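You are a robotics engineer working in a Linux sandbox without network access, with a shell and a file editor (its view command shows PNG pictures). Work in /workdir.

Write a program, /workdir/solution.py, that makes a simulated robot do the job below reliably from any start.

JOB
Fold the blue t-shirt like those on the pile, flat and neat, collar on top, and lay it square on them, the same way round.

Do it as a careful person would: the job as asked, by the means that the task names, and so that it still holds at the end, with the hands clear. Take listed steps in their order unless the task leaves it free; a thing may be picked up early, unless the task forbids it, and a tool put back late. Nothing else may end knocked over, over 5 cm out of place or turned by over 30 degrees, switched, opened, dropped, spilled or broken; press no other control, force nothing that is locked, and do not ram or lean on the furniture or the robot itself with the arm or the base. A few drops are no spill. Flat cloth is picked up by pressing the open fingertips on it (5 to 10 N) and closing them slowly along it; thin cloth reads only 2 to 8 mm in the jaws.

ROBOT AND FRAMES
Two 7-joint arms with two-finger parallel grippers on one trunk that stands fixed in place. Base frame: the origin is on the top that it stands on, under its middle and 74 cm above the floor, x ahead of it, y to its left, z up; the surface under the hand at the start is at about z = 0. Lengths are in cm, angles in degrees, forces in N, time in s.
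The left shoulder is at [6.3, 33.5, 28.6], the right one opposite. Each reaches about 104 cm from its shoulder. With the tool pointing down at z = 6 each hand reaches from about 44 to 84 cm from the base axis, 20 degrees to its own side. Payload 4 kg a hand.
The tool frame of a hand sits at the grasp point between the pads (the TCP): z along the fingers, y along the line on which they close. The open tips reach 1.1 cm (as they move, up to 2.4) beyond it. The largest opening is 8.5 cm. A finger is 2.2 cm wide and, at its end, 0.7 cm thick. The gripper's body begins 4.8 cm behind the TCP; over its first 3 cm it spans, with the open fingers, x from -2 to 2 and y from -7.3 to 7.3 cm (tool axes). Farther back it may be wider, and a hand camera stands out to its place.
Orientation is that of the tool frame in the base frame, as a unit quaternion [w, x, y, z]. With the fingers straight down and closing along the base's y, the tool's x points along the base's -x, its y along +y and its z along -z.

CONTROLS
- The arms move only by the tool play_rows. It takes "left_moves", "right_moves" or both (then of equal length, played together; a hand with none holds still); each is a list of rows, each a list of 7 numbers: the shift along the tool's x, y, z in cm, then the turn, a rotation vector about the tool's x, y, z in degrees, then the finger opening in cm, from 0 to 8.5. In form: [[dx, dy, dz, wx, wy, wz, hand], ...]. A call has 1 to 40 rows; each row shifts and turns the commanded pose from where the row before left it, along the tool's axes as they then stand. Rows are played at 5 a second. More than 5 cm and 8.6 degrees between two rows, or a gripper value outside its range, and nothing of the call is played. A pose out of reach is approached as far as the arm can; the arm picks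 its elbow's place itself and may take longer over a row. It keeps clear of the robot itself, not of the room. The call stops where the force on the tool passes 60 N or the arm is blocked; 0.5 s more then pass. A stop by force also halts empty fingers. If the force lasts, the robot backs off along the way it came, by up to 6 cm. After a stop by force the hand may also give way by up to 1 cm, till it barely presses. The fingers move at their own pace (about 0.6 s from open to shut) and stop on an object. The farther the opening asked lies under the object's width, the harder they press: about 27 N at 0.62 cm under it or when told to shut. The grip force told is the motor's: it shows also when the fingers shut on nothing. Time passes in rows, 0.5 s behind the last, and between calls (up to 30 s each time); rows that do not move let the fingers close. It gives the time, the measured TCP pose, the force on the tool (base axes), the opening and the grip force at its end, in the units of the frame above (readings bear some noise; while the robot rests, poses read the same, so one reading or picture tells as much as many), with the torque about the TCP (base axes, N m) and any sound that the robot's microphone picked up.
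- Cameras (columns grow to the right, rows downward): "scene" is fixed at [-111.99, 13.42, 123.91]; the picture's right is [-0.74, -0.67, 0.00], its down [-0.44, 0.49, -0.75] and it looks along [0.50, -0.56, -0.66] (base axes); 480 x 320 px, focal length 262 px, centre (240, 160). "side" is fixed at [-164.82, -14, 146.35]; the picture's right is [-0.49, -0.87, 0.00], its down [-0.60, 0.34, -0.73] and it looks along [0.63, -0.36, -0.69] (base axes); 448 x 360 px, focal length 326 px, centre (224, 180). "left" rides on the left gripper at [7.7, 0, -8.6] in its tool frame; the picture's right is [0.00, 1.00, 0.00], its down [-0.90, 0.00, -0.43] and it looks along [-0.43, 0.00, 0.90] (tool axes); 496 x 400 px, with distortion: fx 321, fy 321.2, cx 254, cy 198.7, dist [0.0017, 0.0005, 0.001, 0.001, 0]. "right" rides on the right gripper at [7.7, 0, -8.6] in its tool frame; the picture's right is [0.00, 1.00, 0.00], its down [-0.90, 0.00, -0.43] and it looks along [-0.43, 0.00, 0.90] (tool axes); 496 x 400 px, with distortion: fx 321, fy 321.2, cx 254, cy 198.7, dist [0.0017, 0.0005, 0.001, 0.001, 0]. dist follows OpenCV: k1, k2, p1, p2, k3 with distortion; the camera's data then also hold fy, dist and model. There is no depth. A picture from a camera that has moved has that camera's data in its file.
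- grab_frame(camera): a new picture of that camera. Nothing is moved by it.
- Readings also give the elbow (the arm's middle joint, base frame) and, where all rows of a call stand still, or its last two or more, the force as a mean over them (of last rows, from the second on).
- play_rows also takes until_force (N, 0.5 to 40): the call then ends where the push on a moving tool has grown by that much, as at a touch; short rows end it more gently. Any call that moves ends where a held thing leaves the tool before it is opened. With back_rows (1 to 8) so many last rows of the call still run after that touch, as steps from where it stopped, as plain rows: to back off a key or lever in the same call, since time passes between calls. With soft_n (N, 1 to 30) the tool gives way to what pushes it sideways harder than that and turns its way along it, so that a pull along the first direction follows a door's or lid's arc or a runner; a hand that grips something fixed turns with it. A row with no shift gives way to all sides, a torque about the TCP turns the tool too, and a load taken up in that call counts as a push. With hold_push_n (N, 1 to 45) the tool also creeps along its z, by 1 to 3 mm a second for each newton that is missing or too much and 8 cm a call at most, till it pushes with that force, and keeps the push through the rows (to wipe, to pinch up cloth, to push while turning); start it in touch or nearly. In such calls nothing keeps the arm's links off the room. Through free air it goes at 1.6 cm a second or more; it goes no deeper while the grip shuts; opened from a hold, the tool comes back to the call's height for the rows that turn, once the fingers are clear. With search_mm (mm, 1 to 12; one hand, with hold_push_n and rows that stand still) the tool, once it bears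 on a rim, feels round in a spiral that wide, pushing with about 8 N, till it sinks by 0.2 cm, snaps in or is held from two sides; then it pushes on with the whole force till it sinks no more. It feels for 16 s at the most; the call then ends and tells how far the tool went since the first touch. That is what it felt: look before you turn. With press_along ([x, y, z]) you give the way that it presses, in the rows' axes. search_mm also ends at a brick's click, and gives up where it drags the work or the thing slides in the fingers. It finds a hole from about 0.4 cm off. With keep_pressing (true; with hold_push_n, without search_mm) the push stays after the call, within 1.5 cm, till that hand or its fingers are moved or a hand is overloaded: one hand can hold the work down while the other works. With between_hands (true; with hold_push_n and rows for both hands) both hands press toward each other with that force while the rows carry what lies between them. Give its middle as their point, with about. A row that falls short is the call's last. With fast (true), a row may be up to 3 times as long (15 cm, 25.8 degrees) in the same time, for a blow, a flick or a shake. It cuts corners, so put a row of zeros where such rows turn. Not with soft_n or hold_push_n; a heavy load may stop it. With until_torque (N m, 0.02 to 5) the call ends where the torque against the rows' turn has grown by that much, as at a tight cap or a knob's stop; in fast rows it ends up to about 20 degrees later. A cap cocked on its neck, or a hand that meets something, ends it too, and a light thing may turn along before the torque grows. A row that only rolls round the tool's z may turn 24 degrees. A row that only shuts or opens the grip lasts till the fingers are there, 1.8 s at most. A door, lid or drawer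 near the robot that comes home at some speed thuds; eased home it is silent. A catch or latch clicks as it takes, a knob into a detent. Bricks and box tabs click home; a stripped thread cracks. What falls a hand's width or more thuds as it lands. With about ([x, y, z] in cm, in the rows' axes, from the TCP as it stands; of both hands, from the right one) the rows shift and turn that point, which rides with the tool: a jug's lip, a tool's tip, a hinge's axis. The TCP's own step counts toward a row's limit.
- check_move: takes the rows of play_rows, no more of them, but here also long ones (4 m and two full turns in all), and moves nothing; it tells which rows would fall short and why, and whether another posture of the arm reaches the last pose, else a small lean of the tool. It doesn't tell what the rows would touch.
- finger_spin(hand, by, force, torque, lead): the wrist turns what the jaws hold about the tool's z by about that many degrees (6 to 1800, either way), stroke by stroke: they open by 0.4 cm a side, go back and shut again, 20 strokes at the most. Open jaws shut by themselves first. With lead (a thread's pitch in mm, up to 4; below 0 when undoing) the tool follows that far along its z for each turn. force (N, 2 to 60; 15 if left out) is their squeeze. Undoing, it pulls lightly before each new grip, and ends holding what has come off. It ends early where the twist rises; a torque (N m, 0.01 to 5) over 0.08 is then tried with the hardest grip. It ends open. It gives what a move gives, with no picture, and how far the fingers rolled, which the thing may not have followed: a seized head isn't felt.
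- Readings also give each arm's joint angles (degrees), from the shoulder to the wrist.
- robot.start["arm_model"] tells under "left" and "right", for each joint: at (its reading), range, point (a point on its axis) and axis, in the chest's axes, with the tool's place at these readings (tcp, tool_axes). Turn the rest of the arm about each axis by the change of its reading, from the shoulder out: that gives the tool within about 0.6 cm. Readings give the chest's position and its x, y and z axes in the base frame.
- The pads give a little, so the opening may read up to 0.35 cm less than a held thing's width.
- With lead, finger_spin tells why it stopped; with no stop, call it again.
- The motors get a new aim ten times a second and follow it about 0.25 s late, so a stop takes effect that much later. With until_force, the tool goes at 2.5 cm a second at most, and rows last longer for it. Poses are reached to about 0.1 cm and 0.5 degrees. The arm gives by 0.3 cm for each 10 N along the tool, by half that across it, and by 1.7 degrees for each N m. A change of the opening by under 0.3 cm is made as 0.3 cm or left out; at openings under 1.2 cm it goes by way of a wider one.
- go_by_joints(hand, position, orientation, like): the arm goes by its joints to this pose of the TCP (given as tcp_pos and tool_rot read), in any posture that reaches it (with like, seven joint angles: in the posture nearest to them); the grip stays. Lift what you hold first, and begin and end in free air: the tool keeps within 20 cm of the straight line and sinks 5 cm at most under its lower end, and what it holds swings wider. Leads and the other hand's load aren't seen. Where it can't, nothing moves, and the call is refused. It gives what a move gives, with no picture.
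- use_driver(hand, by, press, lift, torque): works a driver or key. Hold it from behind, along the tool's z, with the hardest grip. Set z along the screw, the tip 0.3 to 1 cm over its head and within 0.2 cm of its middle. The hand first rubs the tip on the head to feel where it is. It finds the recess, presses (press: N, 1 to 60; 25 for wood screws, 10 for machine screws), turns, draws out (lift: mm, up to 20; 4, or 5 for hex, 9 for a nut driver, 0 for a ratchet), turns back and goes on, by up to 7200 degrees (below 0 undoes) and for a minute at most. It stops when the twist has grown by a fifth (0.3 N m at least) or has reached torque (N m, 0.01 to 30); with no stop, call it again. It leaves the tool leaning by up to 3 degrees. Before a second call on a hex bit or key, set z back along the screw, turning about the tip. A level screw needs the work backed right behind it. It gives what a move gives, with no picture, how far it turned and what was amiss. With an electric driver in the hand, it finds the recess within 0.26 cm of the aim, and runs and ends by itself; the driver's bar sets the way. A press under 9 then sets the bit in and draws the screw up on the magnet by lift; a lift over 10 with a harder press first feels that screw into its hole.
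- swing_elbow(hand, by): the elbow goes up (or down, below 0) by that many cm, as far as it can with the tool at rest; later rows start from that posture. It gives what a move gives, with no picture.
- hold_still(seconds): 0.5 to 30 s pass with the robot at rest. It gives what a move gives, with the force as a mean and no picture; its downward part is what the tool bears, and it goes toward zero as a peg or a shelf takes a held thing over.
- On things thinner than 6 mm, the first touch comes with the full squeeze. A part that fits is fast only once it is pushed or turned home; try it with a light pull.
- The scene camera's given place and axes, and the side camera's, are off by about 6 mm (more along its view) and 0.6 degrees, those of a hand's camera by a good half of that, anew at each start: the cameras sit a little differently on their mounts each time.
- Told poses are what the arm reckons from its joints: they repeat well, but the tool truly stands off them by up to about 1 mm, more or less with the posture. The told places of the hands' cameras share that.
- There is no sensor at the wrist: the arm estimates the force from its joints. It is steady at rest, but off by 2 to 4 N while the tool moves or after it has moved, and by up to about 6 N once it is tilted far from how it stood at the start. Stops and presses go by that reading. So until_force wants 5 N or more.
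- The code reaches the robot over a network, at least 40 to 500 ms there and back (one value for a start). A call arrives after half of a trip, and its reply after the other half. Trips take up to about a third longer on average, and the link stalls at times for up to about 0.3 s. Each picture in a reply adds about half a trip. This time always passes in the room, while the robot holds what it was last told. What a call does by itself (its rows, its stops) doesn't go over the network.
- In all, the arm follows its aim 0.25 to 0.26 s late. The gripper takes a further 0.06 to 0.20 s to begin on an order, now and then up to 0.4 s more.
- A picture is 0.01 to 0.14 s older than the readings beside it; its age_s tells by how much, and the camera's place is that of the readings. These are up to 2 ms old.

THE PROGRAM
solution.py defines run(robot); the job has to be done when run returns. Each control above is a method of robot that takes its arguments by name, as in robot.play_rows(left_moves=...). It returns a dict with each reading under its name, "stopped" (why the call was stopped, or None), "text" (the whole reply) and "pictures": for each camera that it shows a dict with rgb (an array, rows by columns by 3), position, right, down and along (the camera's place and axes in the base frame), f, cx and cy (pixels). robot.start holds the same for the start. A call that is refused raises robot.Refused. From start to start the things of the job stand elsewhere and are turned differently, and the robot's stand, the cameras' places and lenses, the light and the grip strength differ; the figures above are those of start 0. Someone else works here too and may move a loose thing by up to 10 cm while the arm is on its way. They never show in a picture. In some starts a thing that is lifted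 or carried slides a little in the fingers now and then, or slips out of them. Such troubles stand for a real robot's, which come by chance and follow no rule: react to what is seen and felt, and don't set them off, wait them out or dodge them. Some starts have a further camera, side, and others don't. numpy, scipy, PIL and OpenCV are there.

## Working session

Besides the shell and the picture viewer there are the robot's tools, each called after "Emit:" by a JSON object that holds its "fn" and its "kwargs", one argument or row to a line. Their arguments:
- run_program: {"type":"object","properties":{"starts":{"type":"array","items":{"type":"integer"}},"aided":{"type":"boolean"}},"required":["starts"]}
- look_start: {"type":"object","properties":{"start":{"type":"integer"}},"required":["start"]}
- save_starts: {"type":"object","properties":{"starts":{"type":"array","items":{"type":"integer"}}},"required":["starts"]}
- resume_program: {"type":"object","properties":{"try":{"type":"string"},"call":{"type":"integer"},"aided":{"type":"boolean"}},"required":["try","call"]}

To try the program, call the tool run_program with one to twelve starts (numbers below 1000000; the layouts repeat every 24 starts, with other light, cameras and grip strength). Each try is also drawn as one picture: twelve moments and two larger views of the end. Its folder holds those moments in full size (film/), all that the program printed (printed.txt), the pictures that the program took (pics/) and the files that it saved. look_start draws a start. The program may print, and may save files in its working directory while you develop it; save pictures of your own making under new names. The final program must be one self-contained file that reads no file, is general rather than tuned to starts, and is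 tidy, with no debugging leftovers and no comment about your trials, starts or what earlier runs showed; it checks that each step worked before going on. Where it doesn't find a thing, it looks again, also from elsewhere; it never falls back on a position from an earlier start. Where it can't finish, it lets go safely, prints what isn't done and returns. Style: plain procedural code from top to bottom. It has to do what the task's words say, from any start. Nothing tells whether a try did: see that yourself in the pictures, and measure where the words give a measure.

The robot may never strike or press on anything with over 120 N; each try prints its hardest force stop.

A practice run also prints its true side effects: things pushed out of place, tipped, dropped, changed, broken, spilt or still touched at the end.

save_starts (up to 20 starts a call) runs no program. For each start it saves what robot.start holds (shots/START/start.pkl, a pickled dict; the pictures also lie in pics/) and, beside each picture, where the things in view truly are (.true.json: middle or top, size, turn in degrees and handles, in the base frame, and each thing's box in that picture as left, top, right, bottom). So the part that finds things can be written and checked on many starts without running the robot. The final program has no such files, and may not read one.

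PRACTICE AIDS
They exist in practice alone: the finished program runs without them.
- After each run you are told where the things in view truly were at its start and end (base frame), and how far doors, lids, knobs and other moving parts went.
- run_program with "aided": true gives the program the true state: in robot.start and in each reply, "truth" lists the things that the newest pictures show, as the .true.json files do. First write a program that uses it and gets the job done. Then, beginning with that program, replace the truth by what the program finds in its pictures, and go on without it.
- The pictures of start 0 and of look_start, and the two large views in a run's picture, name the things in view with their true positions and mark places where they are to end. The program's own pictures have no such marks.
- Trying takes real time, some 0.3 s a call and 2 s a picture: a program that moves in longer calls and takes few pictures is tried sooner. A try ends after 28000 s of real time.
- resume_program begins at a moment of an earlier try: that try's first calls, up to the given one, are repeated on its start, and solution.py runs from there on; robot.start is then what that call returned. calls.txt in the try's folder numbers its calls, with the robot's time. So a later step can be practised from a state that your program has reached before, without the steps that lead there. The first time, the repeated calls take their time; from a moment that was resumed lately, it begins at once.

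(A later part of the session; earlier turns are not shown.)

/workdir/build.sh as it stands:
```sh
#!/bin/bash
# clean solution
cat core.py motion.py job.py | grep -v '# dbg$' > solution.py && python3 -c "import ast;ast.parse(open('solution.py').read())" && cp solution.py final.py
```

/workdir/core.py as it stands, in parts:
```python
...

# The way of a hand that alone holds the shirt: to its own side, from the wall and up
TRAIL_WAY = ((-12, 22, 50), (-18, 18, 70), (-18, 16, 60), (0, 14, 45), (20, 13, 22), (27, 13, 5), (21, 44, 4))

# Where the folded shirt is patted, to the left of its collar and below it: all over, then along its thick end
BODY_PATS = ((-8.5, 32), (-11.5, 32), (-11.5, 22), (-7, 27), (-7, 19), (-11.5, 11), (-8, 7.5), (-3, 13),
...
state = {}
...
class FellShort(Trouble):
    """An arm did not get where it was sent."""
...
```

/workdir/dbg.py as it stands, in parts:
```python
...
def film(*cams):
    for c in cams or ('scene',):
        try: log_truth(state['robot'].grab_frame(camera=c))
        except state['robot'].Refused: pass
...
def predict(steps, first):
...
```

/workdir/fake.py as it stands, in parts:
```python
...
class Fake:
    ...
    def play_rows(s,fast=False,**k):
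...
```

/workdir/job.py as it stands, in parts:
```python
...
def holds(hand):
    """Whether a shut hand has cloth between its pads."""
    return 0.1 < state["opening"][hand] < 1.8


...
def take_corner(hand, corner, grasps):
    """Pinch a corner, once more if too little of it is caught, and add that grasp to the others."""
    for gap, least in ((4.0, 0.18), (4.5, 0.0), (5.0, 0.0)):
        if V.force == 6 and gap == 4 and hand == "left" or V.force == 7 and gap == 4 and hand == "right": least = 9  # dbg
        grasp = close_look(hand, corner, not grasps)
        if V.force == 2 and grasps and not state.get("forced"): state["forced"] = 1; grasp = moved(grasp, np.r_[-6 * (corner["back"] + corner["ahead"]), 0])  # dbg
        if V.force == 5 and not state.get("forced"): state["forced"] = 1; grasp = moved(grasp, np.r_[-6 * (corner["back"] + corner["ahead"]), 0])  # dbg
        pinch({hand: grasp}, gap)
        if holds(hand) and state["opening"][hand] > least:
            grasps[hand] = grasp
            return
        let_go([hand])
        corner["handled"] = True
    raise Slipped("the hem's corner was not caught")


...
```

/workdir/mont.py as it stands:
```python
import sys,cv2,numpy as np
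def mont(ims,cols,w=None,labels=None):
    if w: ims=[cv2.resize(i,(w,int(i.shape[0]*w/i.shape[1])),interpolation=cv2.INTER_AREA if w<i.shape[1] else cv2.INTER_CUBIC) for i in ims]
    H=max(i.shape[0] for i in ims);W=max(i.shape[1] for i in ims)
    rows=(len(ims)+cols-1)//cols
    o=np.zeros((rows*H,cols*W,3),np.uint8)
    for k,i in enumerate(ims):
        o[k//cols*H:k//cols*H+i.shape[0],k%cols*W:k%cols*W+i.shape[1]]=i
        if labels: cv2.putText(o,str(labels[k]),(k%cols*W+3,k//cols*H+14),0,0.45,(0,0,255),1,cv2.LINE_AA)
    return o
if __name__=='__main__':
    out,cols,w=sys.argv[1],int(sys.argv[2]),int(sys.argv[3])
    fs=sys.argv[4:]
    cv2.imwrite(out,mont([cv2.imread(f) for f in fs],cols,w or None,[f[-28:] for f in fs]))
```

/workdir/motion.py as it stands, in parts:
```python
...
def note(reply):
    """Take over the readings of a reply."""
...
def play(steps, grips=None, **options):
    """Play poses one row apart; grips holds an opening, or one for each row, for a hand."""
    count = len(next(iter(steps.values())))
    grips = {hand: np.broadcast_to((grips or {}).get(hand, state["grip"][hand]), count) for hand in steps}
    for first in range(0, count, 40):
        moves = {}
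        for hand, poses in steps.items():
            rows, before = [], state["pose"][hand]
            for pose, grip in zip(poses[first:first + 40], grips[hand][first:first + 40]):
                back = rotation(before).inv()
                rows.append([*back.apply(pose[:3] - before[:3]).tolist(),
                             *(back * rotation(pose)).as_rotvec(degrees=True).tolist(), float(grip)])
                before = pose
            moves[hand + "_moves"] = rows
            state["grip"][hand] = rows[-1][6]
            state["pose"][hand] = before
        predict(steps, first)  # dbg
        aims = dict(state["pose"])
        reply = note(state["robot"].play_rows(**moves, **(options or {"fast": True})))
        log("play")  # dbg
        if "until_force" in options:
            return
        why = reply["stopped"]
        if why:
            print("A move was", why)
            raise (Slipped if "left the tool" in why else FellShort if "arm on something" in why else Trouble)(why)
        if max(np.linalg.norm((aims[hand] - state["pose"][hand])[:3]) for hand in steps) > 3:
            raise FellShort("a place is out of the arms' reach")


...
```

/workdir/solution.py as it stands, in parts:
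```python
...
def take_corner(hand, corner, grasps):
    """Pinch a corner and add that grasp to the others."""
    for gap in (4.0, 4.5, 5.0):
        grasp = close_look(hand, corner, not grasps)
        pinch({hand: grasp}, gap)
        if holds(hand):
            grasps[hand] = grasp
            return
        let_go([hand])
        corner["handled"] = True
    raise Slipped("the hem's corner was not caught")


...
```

```bash
cd /workdir && cp job.py job_074.py && cp core.py core_074.py && cp job_068.py job.py && python3 - <<'E'
s=open('core.py').read()
i=s.index("# The way of a hand that alone holds");j=s.index("# Where the folded shirt is patted")
open('core.py','w').write(s[:i]+s[j:])
s=open('job.py').read()
s=s.replace('''    """Pinch a corner and add that grasp to the others."""
    for gap in (4.0, 4.5, 5.0):''','''    """Pinch a corner, once more if too little of it is caught, and add that grasp to the others."""
    for gap, least in ((4.0, 0.18), (4.5, 0.0), (5.0, 0.0)):''')
s=s.replace('''        if holds(hand):
            grasps[hand] = grasp
            return''','''        if holds(hand) and state["opening"][hand] > least:
            grasps[hand] = grasp
            return''')
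open('job.py','w').write(s)
s=open('motion.py').read()
s=s.replace('''        moves = {}
        for hand, poses in steps.items():''','''        moves, aims = {}, {}
        for hand, poses in steps.items():''')
s=s.replace('''            moves[hand + "_moves"] = rows
            state["grip"][hand] = rows[-1][6]
            state["pose"][hand] = before
        predict(steps, first)  # dbg
        aims = dict(state["pose"])
        reply = note(state["robot"].play_rows(**moves, **(options or {"fast": True})))
''','''            moves[hand + "_moves"], aims[hand] = rows, before
        predict(steps, first)  # dbg
        try:
            reply = state["robot"].play_rows(**moves, **(options or {"fast": True}))
        except state["robot"].Refused:
            raise FellShort("a hand is too far off its way") from None
        state["grip"].update({hand: moves[hand + "_moves"][-1][6] for hand in steps})
        state["pose"].update(aims)
        note(reply)
''')
open('motion.py','w').write(s)
E
./build.sh; diff sol_068.py solution.py; awk 'length>120' solution.py; grep -n "dbg\|V\.\|show(\|film(" solution.py; python3 -m pyflakes solution.py 2>&1 | head; python3 - <<E
from util import *
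import glob
ims=[];names=[]
for s in (70027,70030,70025):
    f=sorted(glob.glob(f'runs/074_start{s}/pics/*_left.png')+glob.glob(f'runs/074_start{s}/pics/*_right.png'),key=lambda f:f.split('/')[-1])[-1]
    ims.append(cv2.imread(f));names.append(str(s))
cv2.imwrite('v/b.png',mont(ims,4,None,names))
E
grep -h "wait  l" runs/074_start70027/log.txt runs/074_start70030/log.txt | cut -c1-200; cat dry.py | head -30
```

```text
667c667
<         moves = {}
---
>         moves, aims = {}, {}
675,679c675,682
<             moves[hand + "_moves"] = rows
<             state["grip"][hand] = rows[-1][6]
<             state["pose"][hand] = before
<         aims = dict(state["pose"])
<         reply = note(state["robot"].play_rows(**moves, **(options or {"fast": True})))
---
>             moves[hand + "_moves"], aims[hand] = rows, before
>         try:
>             reply = state["robot"].play_rows(**moves, **(options or {"fast": True}))
>         except state["robot"].Refused:
>             raise FellShort("a hand is too far off its way") from None
>         state["grip"].update({hand: moves[hand + "_moves"][-1][6] for hand in steps})
>         state["pose"].update(aims)
>         note(reply)
974,975c977,978
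<     """Pinch a corner and add that grasp to the others."""
<     for gap in (4.0, 4.5, 5.0):
---
>     """Pinch a corner, once more if too little of it is caught, and add that grasp to the others."""
>     for gap, least in ((4.0, 0.18), (4.5, 0.0), (5.0, 0.0)):
978c981
<         if holds(hand):
---
>         if holds(hand) and state["opening"][hand] > least:
python3.13: No module named pyflakes
[58s t=31.0] wait  l:[25.3, 48.5, 2.8] [-4, -22, 80] F[1, -1, 1] o0.45 r:[-2.9, 42.3, 43.2] [5, -19, 105] F[0, 1, 0] o0.0
[123s t=41.2] wait  l:[26.2, 48.8, 2.9] [-4, -22, 80] F[-2, 1, 4] o0.4 r:[-2.9, 42.3, 43.2] [5, -19, 105] F[0, 1, 0] o0.0
[253s t=53.5] wait  l:[32.4, 40.2, 13.7] [-30, -45, 80] F[-1, -1, -3] o0.4 r:[52.7, 48.8, 2.7] [-31, -11, 200] F[1, 1, 4] o0.51
[397s t=65.3] wait  l:[64.2, 14.4, 73.3] [60, 0, 245] F[1, -3, -1] o0.35 r:[21.7, 14.5, 73.0] [60, 15, 335] F[0, 0, 0] o0.4
[65s t=32.6] wait  l:[26.8, 46.3, 2.8] [17, -10, -30] F[-1, 0, 2] o0.32 r:[-2.8, 46.4, 43.2] [5, -19, 105] F[2, 0, 2] o0.0
[198s t=47.5] wait  l:[35.3, 31.1, 15.8] [-15, -30, 45] F[0, 0, 0] o0.29 r:[54.6, 45.4, 2.8] [-23, -9, 200] F[1, -3, 8] o0.72
[327s t=62.2] wait  l:[35.3, 31.1, 15.8] [-15, -30, 45] F[0, 0, 0] o0.29 r:[54.2, 45.4, 2.7] [-23, -9, 200] F[1, 0, 3] o0.43
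[446s t=73.1] wait  l:[64.9, 14.1, 73.0] [60, 0, 153] F[2, -3, -2] o0.29 r:[22.0, 14.7, 73.1] [60, 15, 338] F[-3, 1, 0] o0.4
# kinematic dry run with perception replaced by the truth: dry.py [-v] N...
import os,sys;os.environ['FAKE']='1'
import numpy as np,solution as S,fake,time
from util import *
V='-v' in sys.argv
if not V:
    S.log=lambda tag:None;S.predict=lambda *a:None;S.log_plan=lambda *a:None;S.print=lambda *a,**k:print(*a) if 'Traceback' in str(a[0]) else None
    S.show=lambda tag,*a:print('*',tag,np.round(a[0]),end=' ') if tag in('centre','shift','wait','swung') else None
S.keep=lambda c:None
for n in [int(a) for a in sys.argv[1:] if a!='-v']:
    print('\n=====',n,'AB'[int(LAY[n%24]['a']>20)]);S.TB.clear();S.state.clear();f=fake.Fake(n);t0=time.time()
    tr=f.start['truth'];sh=[t for t in tr if t['name']=='blue t-shirt'][0];P=LAY[n%24]['pile'];c=np.array(P['centre'][:2]);d=-S.direction(P['yaw']+90)
    A,B=[np.array(q[:2]) for q in sh['own_corners'][:2]]
    S.find_prints=lambda v:[((c+1.5*d,d),np.ones(1))]
    S.pile_in=lambda *a:{'frame':(c-17.4*d,d),'sun':c+1.5*d,'width':27.2,'length':35.1}
    e=S.unit(B-A);m=-S.left_of(e)
    h=S.heading(e);D=S.direction
    K=[{'tip':A,'back':D(h-40),'ahead':D(h+50),'flaw':.3},{'tip':B,'back':D(h+220),'ahead':D(h+130),'flaw':.3}]
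    if not hasattr(S,'dom'): S.dom=S.draw_off_mast
    def dom(c): r=S.dom(c);c['tip']=r['tip'];return r
    S.draw_off_mast=dom
    S.corners_in=lambda *a:K
    S.unfolded_cloth=lambda v:[np.linalg.norm(v['xy']-sh['centre'][:2],axis=-1)<10]
    def shape(l,r):
        return np.array([(x,36) for x in np.arange(-r,l,.25)]+[(x,y) for x in(l,-r) for y in np.arange(5,36,.25)]+[(x,max(0,abs(x)-7)*.4) for x in np.arange(-r,l,.25)])
    def pf(near,z,folded=True):
        S.overview(near,z,56)
        return (near,-S.state['wall'][0] if z<1 else S.state['pile']['frame'][1]),shape(23.3,23.3)-[0,18]
    S.see_print=pf;os.environ['START']=f'start{n}'
    pr=f.play_rows
```

View /workdir/v/b.png

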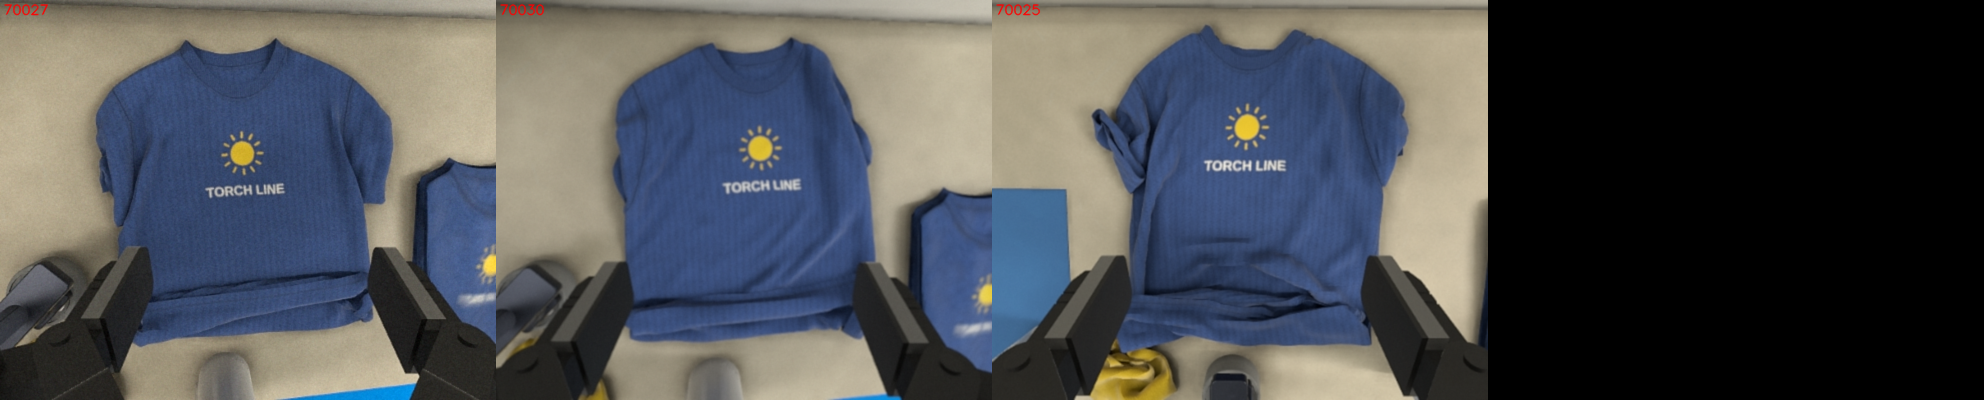

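```bash
cd /workdir && cp solution.py sol_075.py && cp job.py job_075.py && cp motion.py motion_075.py && md5sum solution.py
```

```text
7adeb0c747f3198f05879615891e5de8  solution.py
```

Emit:
{"fn": "run_program", "kwargs": {
  "starts": [63000,63001,63002,63003,63004,63005,63006,63007,63008,63009,63010,63011]
}}

```text
start 63000: the program ran to its end; ended at 222 s after 80 calls; force stops 0; side effects: none; picture: runs/075_start63000/film.png
truly, at the start (base frame, cm): blue t-shirt middle [32.8, -20.2, 3.3], its own corners (two of the hem, then the upper outer ends) [[40.0, -40.8, 0.2], [12.1, -16.6, 0.2], [34.7, -7.3, 0.1], [42.3, -17.0, 0.1]], the middle of its top edge [35.7, -17.9, 7.3], 25% lying open; folded blue t-shirt middle [53.4, -58.2, 2.9], turned -44.0 degrees; folded blue t-shirt middle [54.3, -56.6, 0.9], turned -46.0 degrees
truly, at the end (base frame, cm): blue t-shirt middle [52.3, -59.6, 4.9], its own corners (two of the hem, then the upper outer ends) [[58.4, -47.3, 4.1], [59.9, -53.4, 4.5], [52.7, -52.3, 4.0], [59.3, -55.5, 5.2]], the middle of its top edge [65.1, -45.2, 4.1], 30% lying open; folded blue t-shirt middle [53.1, -58.9, 2.9], turned -44.0 degrees; folded blue t-shirt middle [54.0, -57.3, 0.9], turned -45.0 degrees

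start 63001: the program ran to its end; ended at 256 s after 103 calls; force stops 0; side effects: none; picture: runs/075_start63001/film.png
truly, at the start (base frame, cm): blue t-shirt middle [29.4, -17.0, 3.3], its own corners (two of the hem, then the upper outer ends) [[14.9, -33.3, 0.2], [22.5, 2.8, 0.2], [41.6, -12.4, 0.1], [36.8, -23.8, 0.1]], the middle of its top edge [32.8, -18.4, 7.3], 25% lying open; folded blue t-shirt middle [19.8, -57.8, 2.9], turned -93.0 degrees; folded blue t-shirt middle [21.5, -57.9, 0.9], turned -96.0 degrees; yellow plug middle [29.2, -86.0, 0.6], turned -90.0 degrees; yellow plug middle [29.2, -91.2, 0.6], turned -90.0 degrees
truly, at the end (base frame, cm): blue t-shirt middle [18.2, -58.0, 4.9], its own corners (two of the hem, then the upper outer ends) [[31.3, -51.6, 4.7], [30.8, -62.5, 4.1], [25.1, -54.5, 4.0], [24.1, -58.6, 5.0]], the middle of its top edge [36.4, -58.2, 4.1], 30% lying open; folded blue t-shirt middle [18.9, -56.8, 2.9], turned -94.0 degrees; folded blue t-shirt middle [20.8, -56.0, 0.9], turned -94.0 degrees

start 63002: the program ran to its end; ended at 172 s after 66 calls; force stops 0; side effects: uniform was pushed out of place; picture: runs/075_start63002/film.png
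truly, at the start (base frame, cm): blue t-shirt middle [38.8, -23.8, 3.3], its own corners (two of the hem, then the upper outer ends) [[45.1, -44.6, 0.2], [18.3, -19.2, 0.2], [41.3, -11.0, 0.1], [48.4, -21.0, 0.1]], the middle of its top edge [41.8, -21.6, 7.3], 25% lying open; folded blue t-shirt middle [55.9, -61.8, 2.9], turned -46.0 degrees; folded blue t-shirt middle [56.9, -60.5, 0.9], turned -49.0 degrees
truly, at the end (base frame, cm): blue t-shirt middle [42.3, -51.8, 5.4], its own corners (two of the hem, then the upper outer ends) [[46.6, -40.1, 5.8], [52.7, -46.9, 4.6], [42.6, -46.5, 4.0], [48.6, -50.0, 5.6]], the middle of its top edge [54.2, -38.2, 4.1], 28% lying open; folded blue t-shirt middle [43.6, -50.6, 2.9], turned -43.0 degrees; folded blue t-shirt middle [45.1, -49.7, 0.9], turned -45.0 degrees
The job is not done: a place is out of the arms' reach
Things could not be put back: a place is out of the arms' reach

start 63003: the program ran to its end; ended at 241 s after 93 calls; force stops 0; side effects: none; picture: runs/075_start63003/film.png
truly, at the start (base frame, cm): blue t-shirt middle [30.5, -18.6, 3.3], its own corners (two of the hem, then the upper outer ends) [[19.4, -37.3, 0.2], [20.0, -0.4, 0.2], [41.6, -11.8, 0.1], [39.1, -23.8, 0.1]], the middle of its top edge [34.2, -19.4, 7.3], 25% lying open; folded blue t-shirt middle [16.7, -58.9, 2.9], turned -89.0 degrees; folded blue t-shirt middle [18.4, -58.4, 0.9], turned -91.0 degrees; yellow plug middle [29.2, -86.0, 0.6], turned -90.0 degrees; yellow plug middle [29.2, -91.2, 0.6], turned -90.0 degrees
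truly, at the end (base frame, cm): blue t-shirt middle [15.2, -58.9, 4.9], its own corners (two of the hem, then the upper outer ends) [[29.0, -52.3, 4.4], [25.0, -59.5, 4.9], [19.3, -53.7, 4.0], [21.9, -62.6, 4.9]], the middle of its top edge [34.2, -58.2, 4.1], 30% lying open; folded blue t-shirt middle [16.1, -58.3, 2.9], turned -89.0 degrees; folded blue t-shirt middle [17.6, -58.0, 0.9], turned -90.0 degrees

start 63004: the program ran to its end; ended at 238 s after 87 calls; force stops 0; side effects: none; picture: runs/075_start63004/film.png
truly, at the start (base frame, cm): blue t-shirt middle [40.6, -24.0, 3.3], its own corners (two of the hem, then the upper outer ends) [[46.4, -45.0, 0.2], [20.2, -19.0, 0.2], [43.3, -11.3, 0.1], [50.3, -21.4, 0.1]], the middle of its top edge [43.6, -21.8, 7.3], 25% lying open; folded blue t-shirt middle [57.7, -60.8, 2.9], turned -42.0 degrees; folded blue t-shirt middle [58.3, -59.2, 0.9], turned -45.0 degrees
truly, at the end (base frame, cm): blue t-shirt middle [56.4, -63.2, 5.1], its own corners (two of the hem, then the upper outer ends) [[57.5, -51.8, 5.2], [66.5, -56.9, 4.2], [55.7, -57.0, 4.0], [61.9, -60.0, 5.4]], the middle of its top edge [68.0, -50.7, 4.1], 28% lying open; folded blue t-shirt middle [57.3, -61.5, 2.9], turned -43.0 degrees; folded blue t-shirt middle [58.0, -59.9, 0.9], turned -43.0 degrees

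start 63005: the program ran to its end; ended at 249 s after 81 calls; force stops 0; side effects: none; picture: runs/075_start63005/film.png
truly, at the start (base frame, cm): blue t-shirt middle [36.2, -25.6, 3.3], its own corners (two of the hem, then the upper outer ends) [[36.2, -47.4, 0.2], [17.9, -15.3, 0.2], [42.3, -14.1, 0.1], [46.3, -25.8, 0.1]], the middle of its top edge [39.7, -24.4, 7.3], 25% lying open; folded blue t-shirt middle [56.8, -60.3, 2.9], turned -48.0 degrees; folded blue t-shirt middle [58.0, -59.1, 0.9], turned -50.0 degrees
truly, at the end (base frame, cm): blue t-shirt middle [54.9, -61.6, 5.0], its own corners (two of the hem, then the upper outer ends) [[62.4, -48.6, 4.1], [66.4, -54.5, 4.0], [54.8, -55.6, 4.0], [61.2, -59.8, 4.8]], the middle of its top edge [68.3, -49.6, 4.1], 29% lying open; folded blue t-shirt middle [55.8, -61.1, 2.9], turned -46.0 degrees; folded blue t-shirt middle [57.1, -59.7, 0.9], turned -48.0 degrees

start 63006: the program ran to its end; ended at 254 s after 84 calls; force stops 0; side effects: none; picture: runs/075_start63006/film.png
truly, at the start (base frame, cm): blue t-shirt middle [34.7, -17.3, 3.3], its own corners (two of the hem, then the upper outer ends) [[42.3, -37.7, 0.2], [13.9, -14.2, 0.2], [36.3, -4.4, 0.1], [44.1, -13.9, 0.1]], the middle of its top edge [37.5, -14.9, 7.3], 25% lying open; folded blue t-shirt middle [53.4, -58.2, 2.9], turned -44.0 degrees; folded blue t-shirt middle [54.3, -56.6, 0.9], turned -46.0 degrees
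truly, at the end (base frame, cm): blue t-shirt middle [50.5, -60.4, 5.0], its own corners (two of the hem, then the upper outer ends) [[56.3, -46.0, 4.7], [58.3, -54.6, 4.3], [49.3, -55.5, 4.0], [57.9, -58.3, 4.8]], the middle of its top edge [63.7, -47.5, 4.1], 29% lying open; folded blue t-shirt middle [52.9, -58.2, 2.9], turned -44.0 degrees; folded blue t-shirt middle [53.7, -56.8, 0.9], turned -45.0 degrees

start 63007: the program ran to its end; ended at 138 s after 51 calls; force stops 0; side effects: none; picture: runs/075_start63007/film.png
truly, at the start (base frame, cm): blue t-shirt middle [17.1, -7.5, 3.3], its own corners (two of the hem, then the upper outer ends) [[25.9, -27.4, 0.2], [-3.8, -5.5, 0.2], [18.0, 5.5, 0.1], [26.3, -3.5, 0.1]], the middle of its top edge [19.8, -4.9, 7.3], 24% lying open; folded blue t-shirt middle [38.0, -44.7, 2.9], turned -44.0 degrees; folded blue t-shirt middle [38.9, -43.2, 0.9], turned -47.0 degrees; yellow lead middle [60.8, -64.5, 0.2]
truly, at the end (base frame, cm): blue t-shirt middle [29.9, -15.7, 1.8], its own corners (two of the hem, then the upper outer ends) [[3.8, -9.2, 0.2], [33.8, -42.6, 4.8], [51.0, -24.4, 1.0], [26.1, 7.9, 0.4]], the middle of its top edge [50.9, 2.7, 0.2], 52% lying open
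The job is not done: a shirt does not lie with its collar to the wall
Things could not be put back: a place is out of the arms' reach

start 63008: the program ran to its end; ended at 259 s after 95 calls; force stops 0; side effects: none; picture: runs/075_start63008/film.png
truly, at the start (base frame, cm): blue t-shirt middle [27.9, -13.8, 3.3], its own corners (two of the hem, then the upper outer ends) [[18.3, -33.3, 0.2], [16.0, 3.6, 0.2], [38.4, -6.1, 0.1], [36.9, -18.3, 0.1]], the middle of its top edge [31.6, -14.2, 7.3], 25% lying open; folded blue t-shirt middle [16.1, -59.0, 2.9], turned -89.0 degrees; folded blue t-shirt middle [17.8, -58.4, 0.9], turned -91.0 degrees
truly, at the end (base frame, cm): blue t-shirt middle [14.3, -59.0, 4.9], its own corners (two of the hem, then the upper outer ends) [[26.9, -53.1, 4.5], [24.8, -59.3, 4.5], [21.0, -52.3, 4.0], [20.4, -62.1, 4.9]], the middle of its top edge [32.8, -57.9, 4.2], 29% lying open; folded blue t-shirt middle [15.2, -58.4, 2.9], turned -88.0 degrees; folded blue t-shirt middle [16.6, -58.3, 0.9], turned -89.0 degrees

start 63009: the program ran to its end; ended at 229 s after 80 calls; force stops 0; side effects: none; picture: runs/075_start63009/film.png
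truly, at the start (base frame, cm): blue t-shirt middle [36.0, -23.1, 3.3], its own corners (two of the hem, then the upper outer ends) [[41.5, -44.2, 0.2], [15.7, -17.7, 0.2], [39.0, -10.4, 0.1], [45.7, -20.7, 0.1]], the middle of its top edge [39.1, -21.0, 7.3], 25% lying open; folded blue t-shirt middle [57.9, -60.2, 2.9], turned -44.0 degrees; folded blue t-shirt middle [58.7, -58.6, 0.9], turned -46.0 degrees
truly, at the end (base frame, cm): blue t-shirt middle [56.2, -62.0, 4.9], its own corners (two of the hem, then the upper outer ends) [[63.1, -49.3, 4.1], [66.8, -55.5, 4.1], [56.1, -55.9, 4.0], [62.6, -59.3, 4.8]], the middle of its top edge [68.4, -48.2, 4.1], 29% lying open; folded blue t-shirt middle [57.0, -60.9, 2.9], turned -43.0 degrees; folded blue t-shirt middle [57.9, -59.1, 0.9], turned -44.0 degrees

start 63010: the program ran to its end; ended at 264 s after 90 calls; force stops 0; side effects: none; picture: runs/075_start63010/film.png
truly, at the start (base frame, cm): blue t-shirt middle [28.7, -14.5, 3.3], its own corners (two of the hem, then the upper outer ends) [[19.0, -34.0, 0.2], [16.9, 2.9, 0.2], [39.3, -6.9, 0.1], [37.6, -19.1, 0.1]], the middle of its top edge [32.4, -15.0, 7.3], 25% lying open; folded blue t-shirt middle [17.8, -59.1, 2.9], turned -90.0 degrees; folded blue t-shirt middle [19.5, -58.8, 0.9], turned -93.0 degrees
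truly, at the end (base frame, cm): blue t-shirt middle [15.9, -58.3, 5.0], its own corners (two of the hem, then the upper outer ends) [[27.8, -53.2, 4.8], [25.6, -59.5, 4.5], [22.8, -51.6, 4.0], [21.5, -62.3, 4.8]], the middle of its top edge [34.9, -58.5, 4.2], 30% lying open; folded blue t-shirt middle [17.2, -57.9, 2.9], turned -91.0 degrees; folded blue t-shirt middle [18.7, -57.9, 0.9], turned -91.0 degrees

start 63011: the program ran to its end; ended at 232 s after 81 calls; force stops 0; side effects: none; picture: runs/075_start63011/film.png
truly, at the start (base frame, cm): blue t-shirt middle [33.5, -23.7, 3.3], its own corners (two of the hem, then the upper outer ends) [[37.1, -45.1, 0.2], [13.7, -16.6, 0.2], [37.5, -11.3, 0.1], [43.4, -22.1, 0.1]], the middle of its top edge [36.7, -21.8, 7.3], 25% lying open; folded blue t-shirt middle [57.2, -54.5, 2.9], turned -43.0 degrees; folded blue t-shirt middle [57.9, -52.9, 0.9], turned -45.0 degrees
truly, at the end (base frame, cm): blue t-shirt middle [54.7, -56.2, 4.9], its own corners (two of the hem, then the upper outer ends) [[60.3, -43.5, 4.1], [63.1, -49.9, 4.3], [52.9, -50.2, 4.0], [61.4, -52.0, 5.0]], the middle of its top edge [67.8, -42.0, 4.1], 31% lying open; folded blue t-shirt middle [55.9, -55.0, 2.9], turned -42.0 degrees; folded blue t-shirt middle [56.9, -53.5, 0.9], turned -44.0 degrees
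```

```bash
cd /workdir; tail -22 runs/075_start63002/calls.txt | tr '\n' ';'; echo; tail -28 runs/075_start63007/calls.txt | tr '\n' ';'; echo; ls runs/075_start63002/pics runs/075_start63007/pics | grep png | tr '\n' ' '; python3 - <<E
from util import *
import glob
ims=[];names=[]
for s in (63002,63007):
    fs=sorted(glob.glob(f'runs/075_start{s}/pics/*.png'))[-4:]
    ims+=[cv2.imread(f) for f in fs];names+=[str(s)+' '+f.split('/')[-1] for f in fs]
for s in (63002,63007):
    im=cv2.imread(f'runs/075_start{s}/film.png');ims+=[im[600:1000,60:560],im[600:1000,710:1210]];names+=[str(s)]*2
cv2.imwrite('v/b.png',mont(ims,4,None,names))
E
cat >> ends.txt <<E
075 63000 53.1 -58.9 -44
075 63001 18.9 -56.8 -94
075 63003 16.1 -58.3 -89
075 63004 57.3 -61.5 -43
075 63005 55.8 -61.1 -46
075 63006 52.9 -58.2 -44
075 63008 15.2 -58.4 -88
075 63009 57.0 -60.9 -43
075 63010 17.2 -57.9 -91
075 63011 55.9 -55.0 -42
E
python3 ze.py 075 5 7
```

```text
45 109.6 s swing_elbow;46 113.4 s play_rows;47 115.5 s play_rows;48 119.2 s play_rows;49 121.4 s play_rows;50 122.8 s play_rows;51 124.3 s play_rows;52 127.5 s play_rows;53 127.7 s grab_frame;54 130.0 s play_rows;55 132.3 s play_rows;56 132.5 s grab_frame;57 135.6 s go_by_joints;58 140.8 s play_rows;59 142.1 s swing_elbow;60 145.5 s play_rows;61 146.6 s hold_still;62 153.8 s play_rows;63 155.0 s hold_still;64 164.1 s play_rows;65 170.3 s play_rows;66 171.9 s play_rows;
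24 59.1 s hold_still;25 61.7 s play_rows;26 64.4 s go_by_joints;27 66.1 s play_rows;28 71.2 s play_rows;29 71.7 s grab_frame;30 73.3 s swing_elbow;31 77.5 s play_rows;32 79.0 s hold_still;33 88.4 s play_rows;34 90.0 s hold_still;35 100.5 s play_rows;36 101.9 s play_rows;37 104.9 s play_rows;38 107.4 s play_rows;39 111.0 s play_rows;40 111.5 s grab_frame;41 114.5 s play_rows;42 116.3 s swing_elbow;43 119.1 s swing_elbow;44 123.3 s play_rows;45 124.8 s hold_still;46 126.0 s play_rows;47 129.1 s play_rows;48 131.2 s play_rows;49 134.2 s play_rows;50 134.7 s grab_frame;51 137.8 s play_rows;
000_left.png 000_right.png 000_scene.png 000_side.png 002_left.png 003_right.png 005_right.png 014_left.png 017_left.png 025_right.png 043_left.png 059_right.png 071_right.png 075_left.png 000_left.png 000_right.png 000_scene.png 000_side.png 002_left.png 003_right.png 006_right.png 014_left.png 025_left.png 028_left.png 040_right.png 055_left.png 068_left.png 63000 outline beyond the pile: left 0.3 right 1.3 collar 0.7 fold -0.3 | size 30.1 x 37.6
63001 outline beyond the pile: left -0.3 right 2.0 collar 0.3 fold -1.5 | size 30.3 x 36.0
63003 outline beyond the pile: left -0.0 right 1.4 collar 1.0 fold -0.9 | size 30.0 x 37.3
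63004 outline beyond the pile: left -0.0 right 1.8 collar -0.6 fold 0.7 | size 30.4 x 37.3
63005 outline beyond the pile: left 0.8 right 0.3 collar -0.3 fold 0.1 | size 29.7 x 37.0
63006 outline beyond the pile: left 0.6 right -0.2 collar -2.0 fold 2.3 | size 29.0 x 37.4
63008 outline beyond the pile: left -0.7 right 1.1 collar 0.3 fold -0.3 | size 29.0 x 37.1
63009 outline beyond the pile: left 0.7 right 0.4 collar -0.2 fold -0.7 | size 29.7 x 36.3
63010 outline beyond the pile: left -0.0 right 0.6 collar 0.7 fold 0.7 | size 29.1 x 38.6
63011 outline beyond the pile: left 1.1 right 0.3 collar 0.8 fold 0.7 | size 30.0 x 38.7
```

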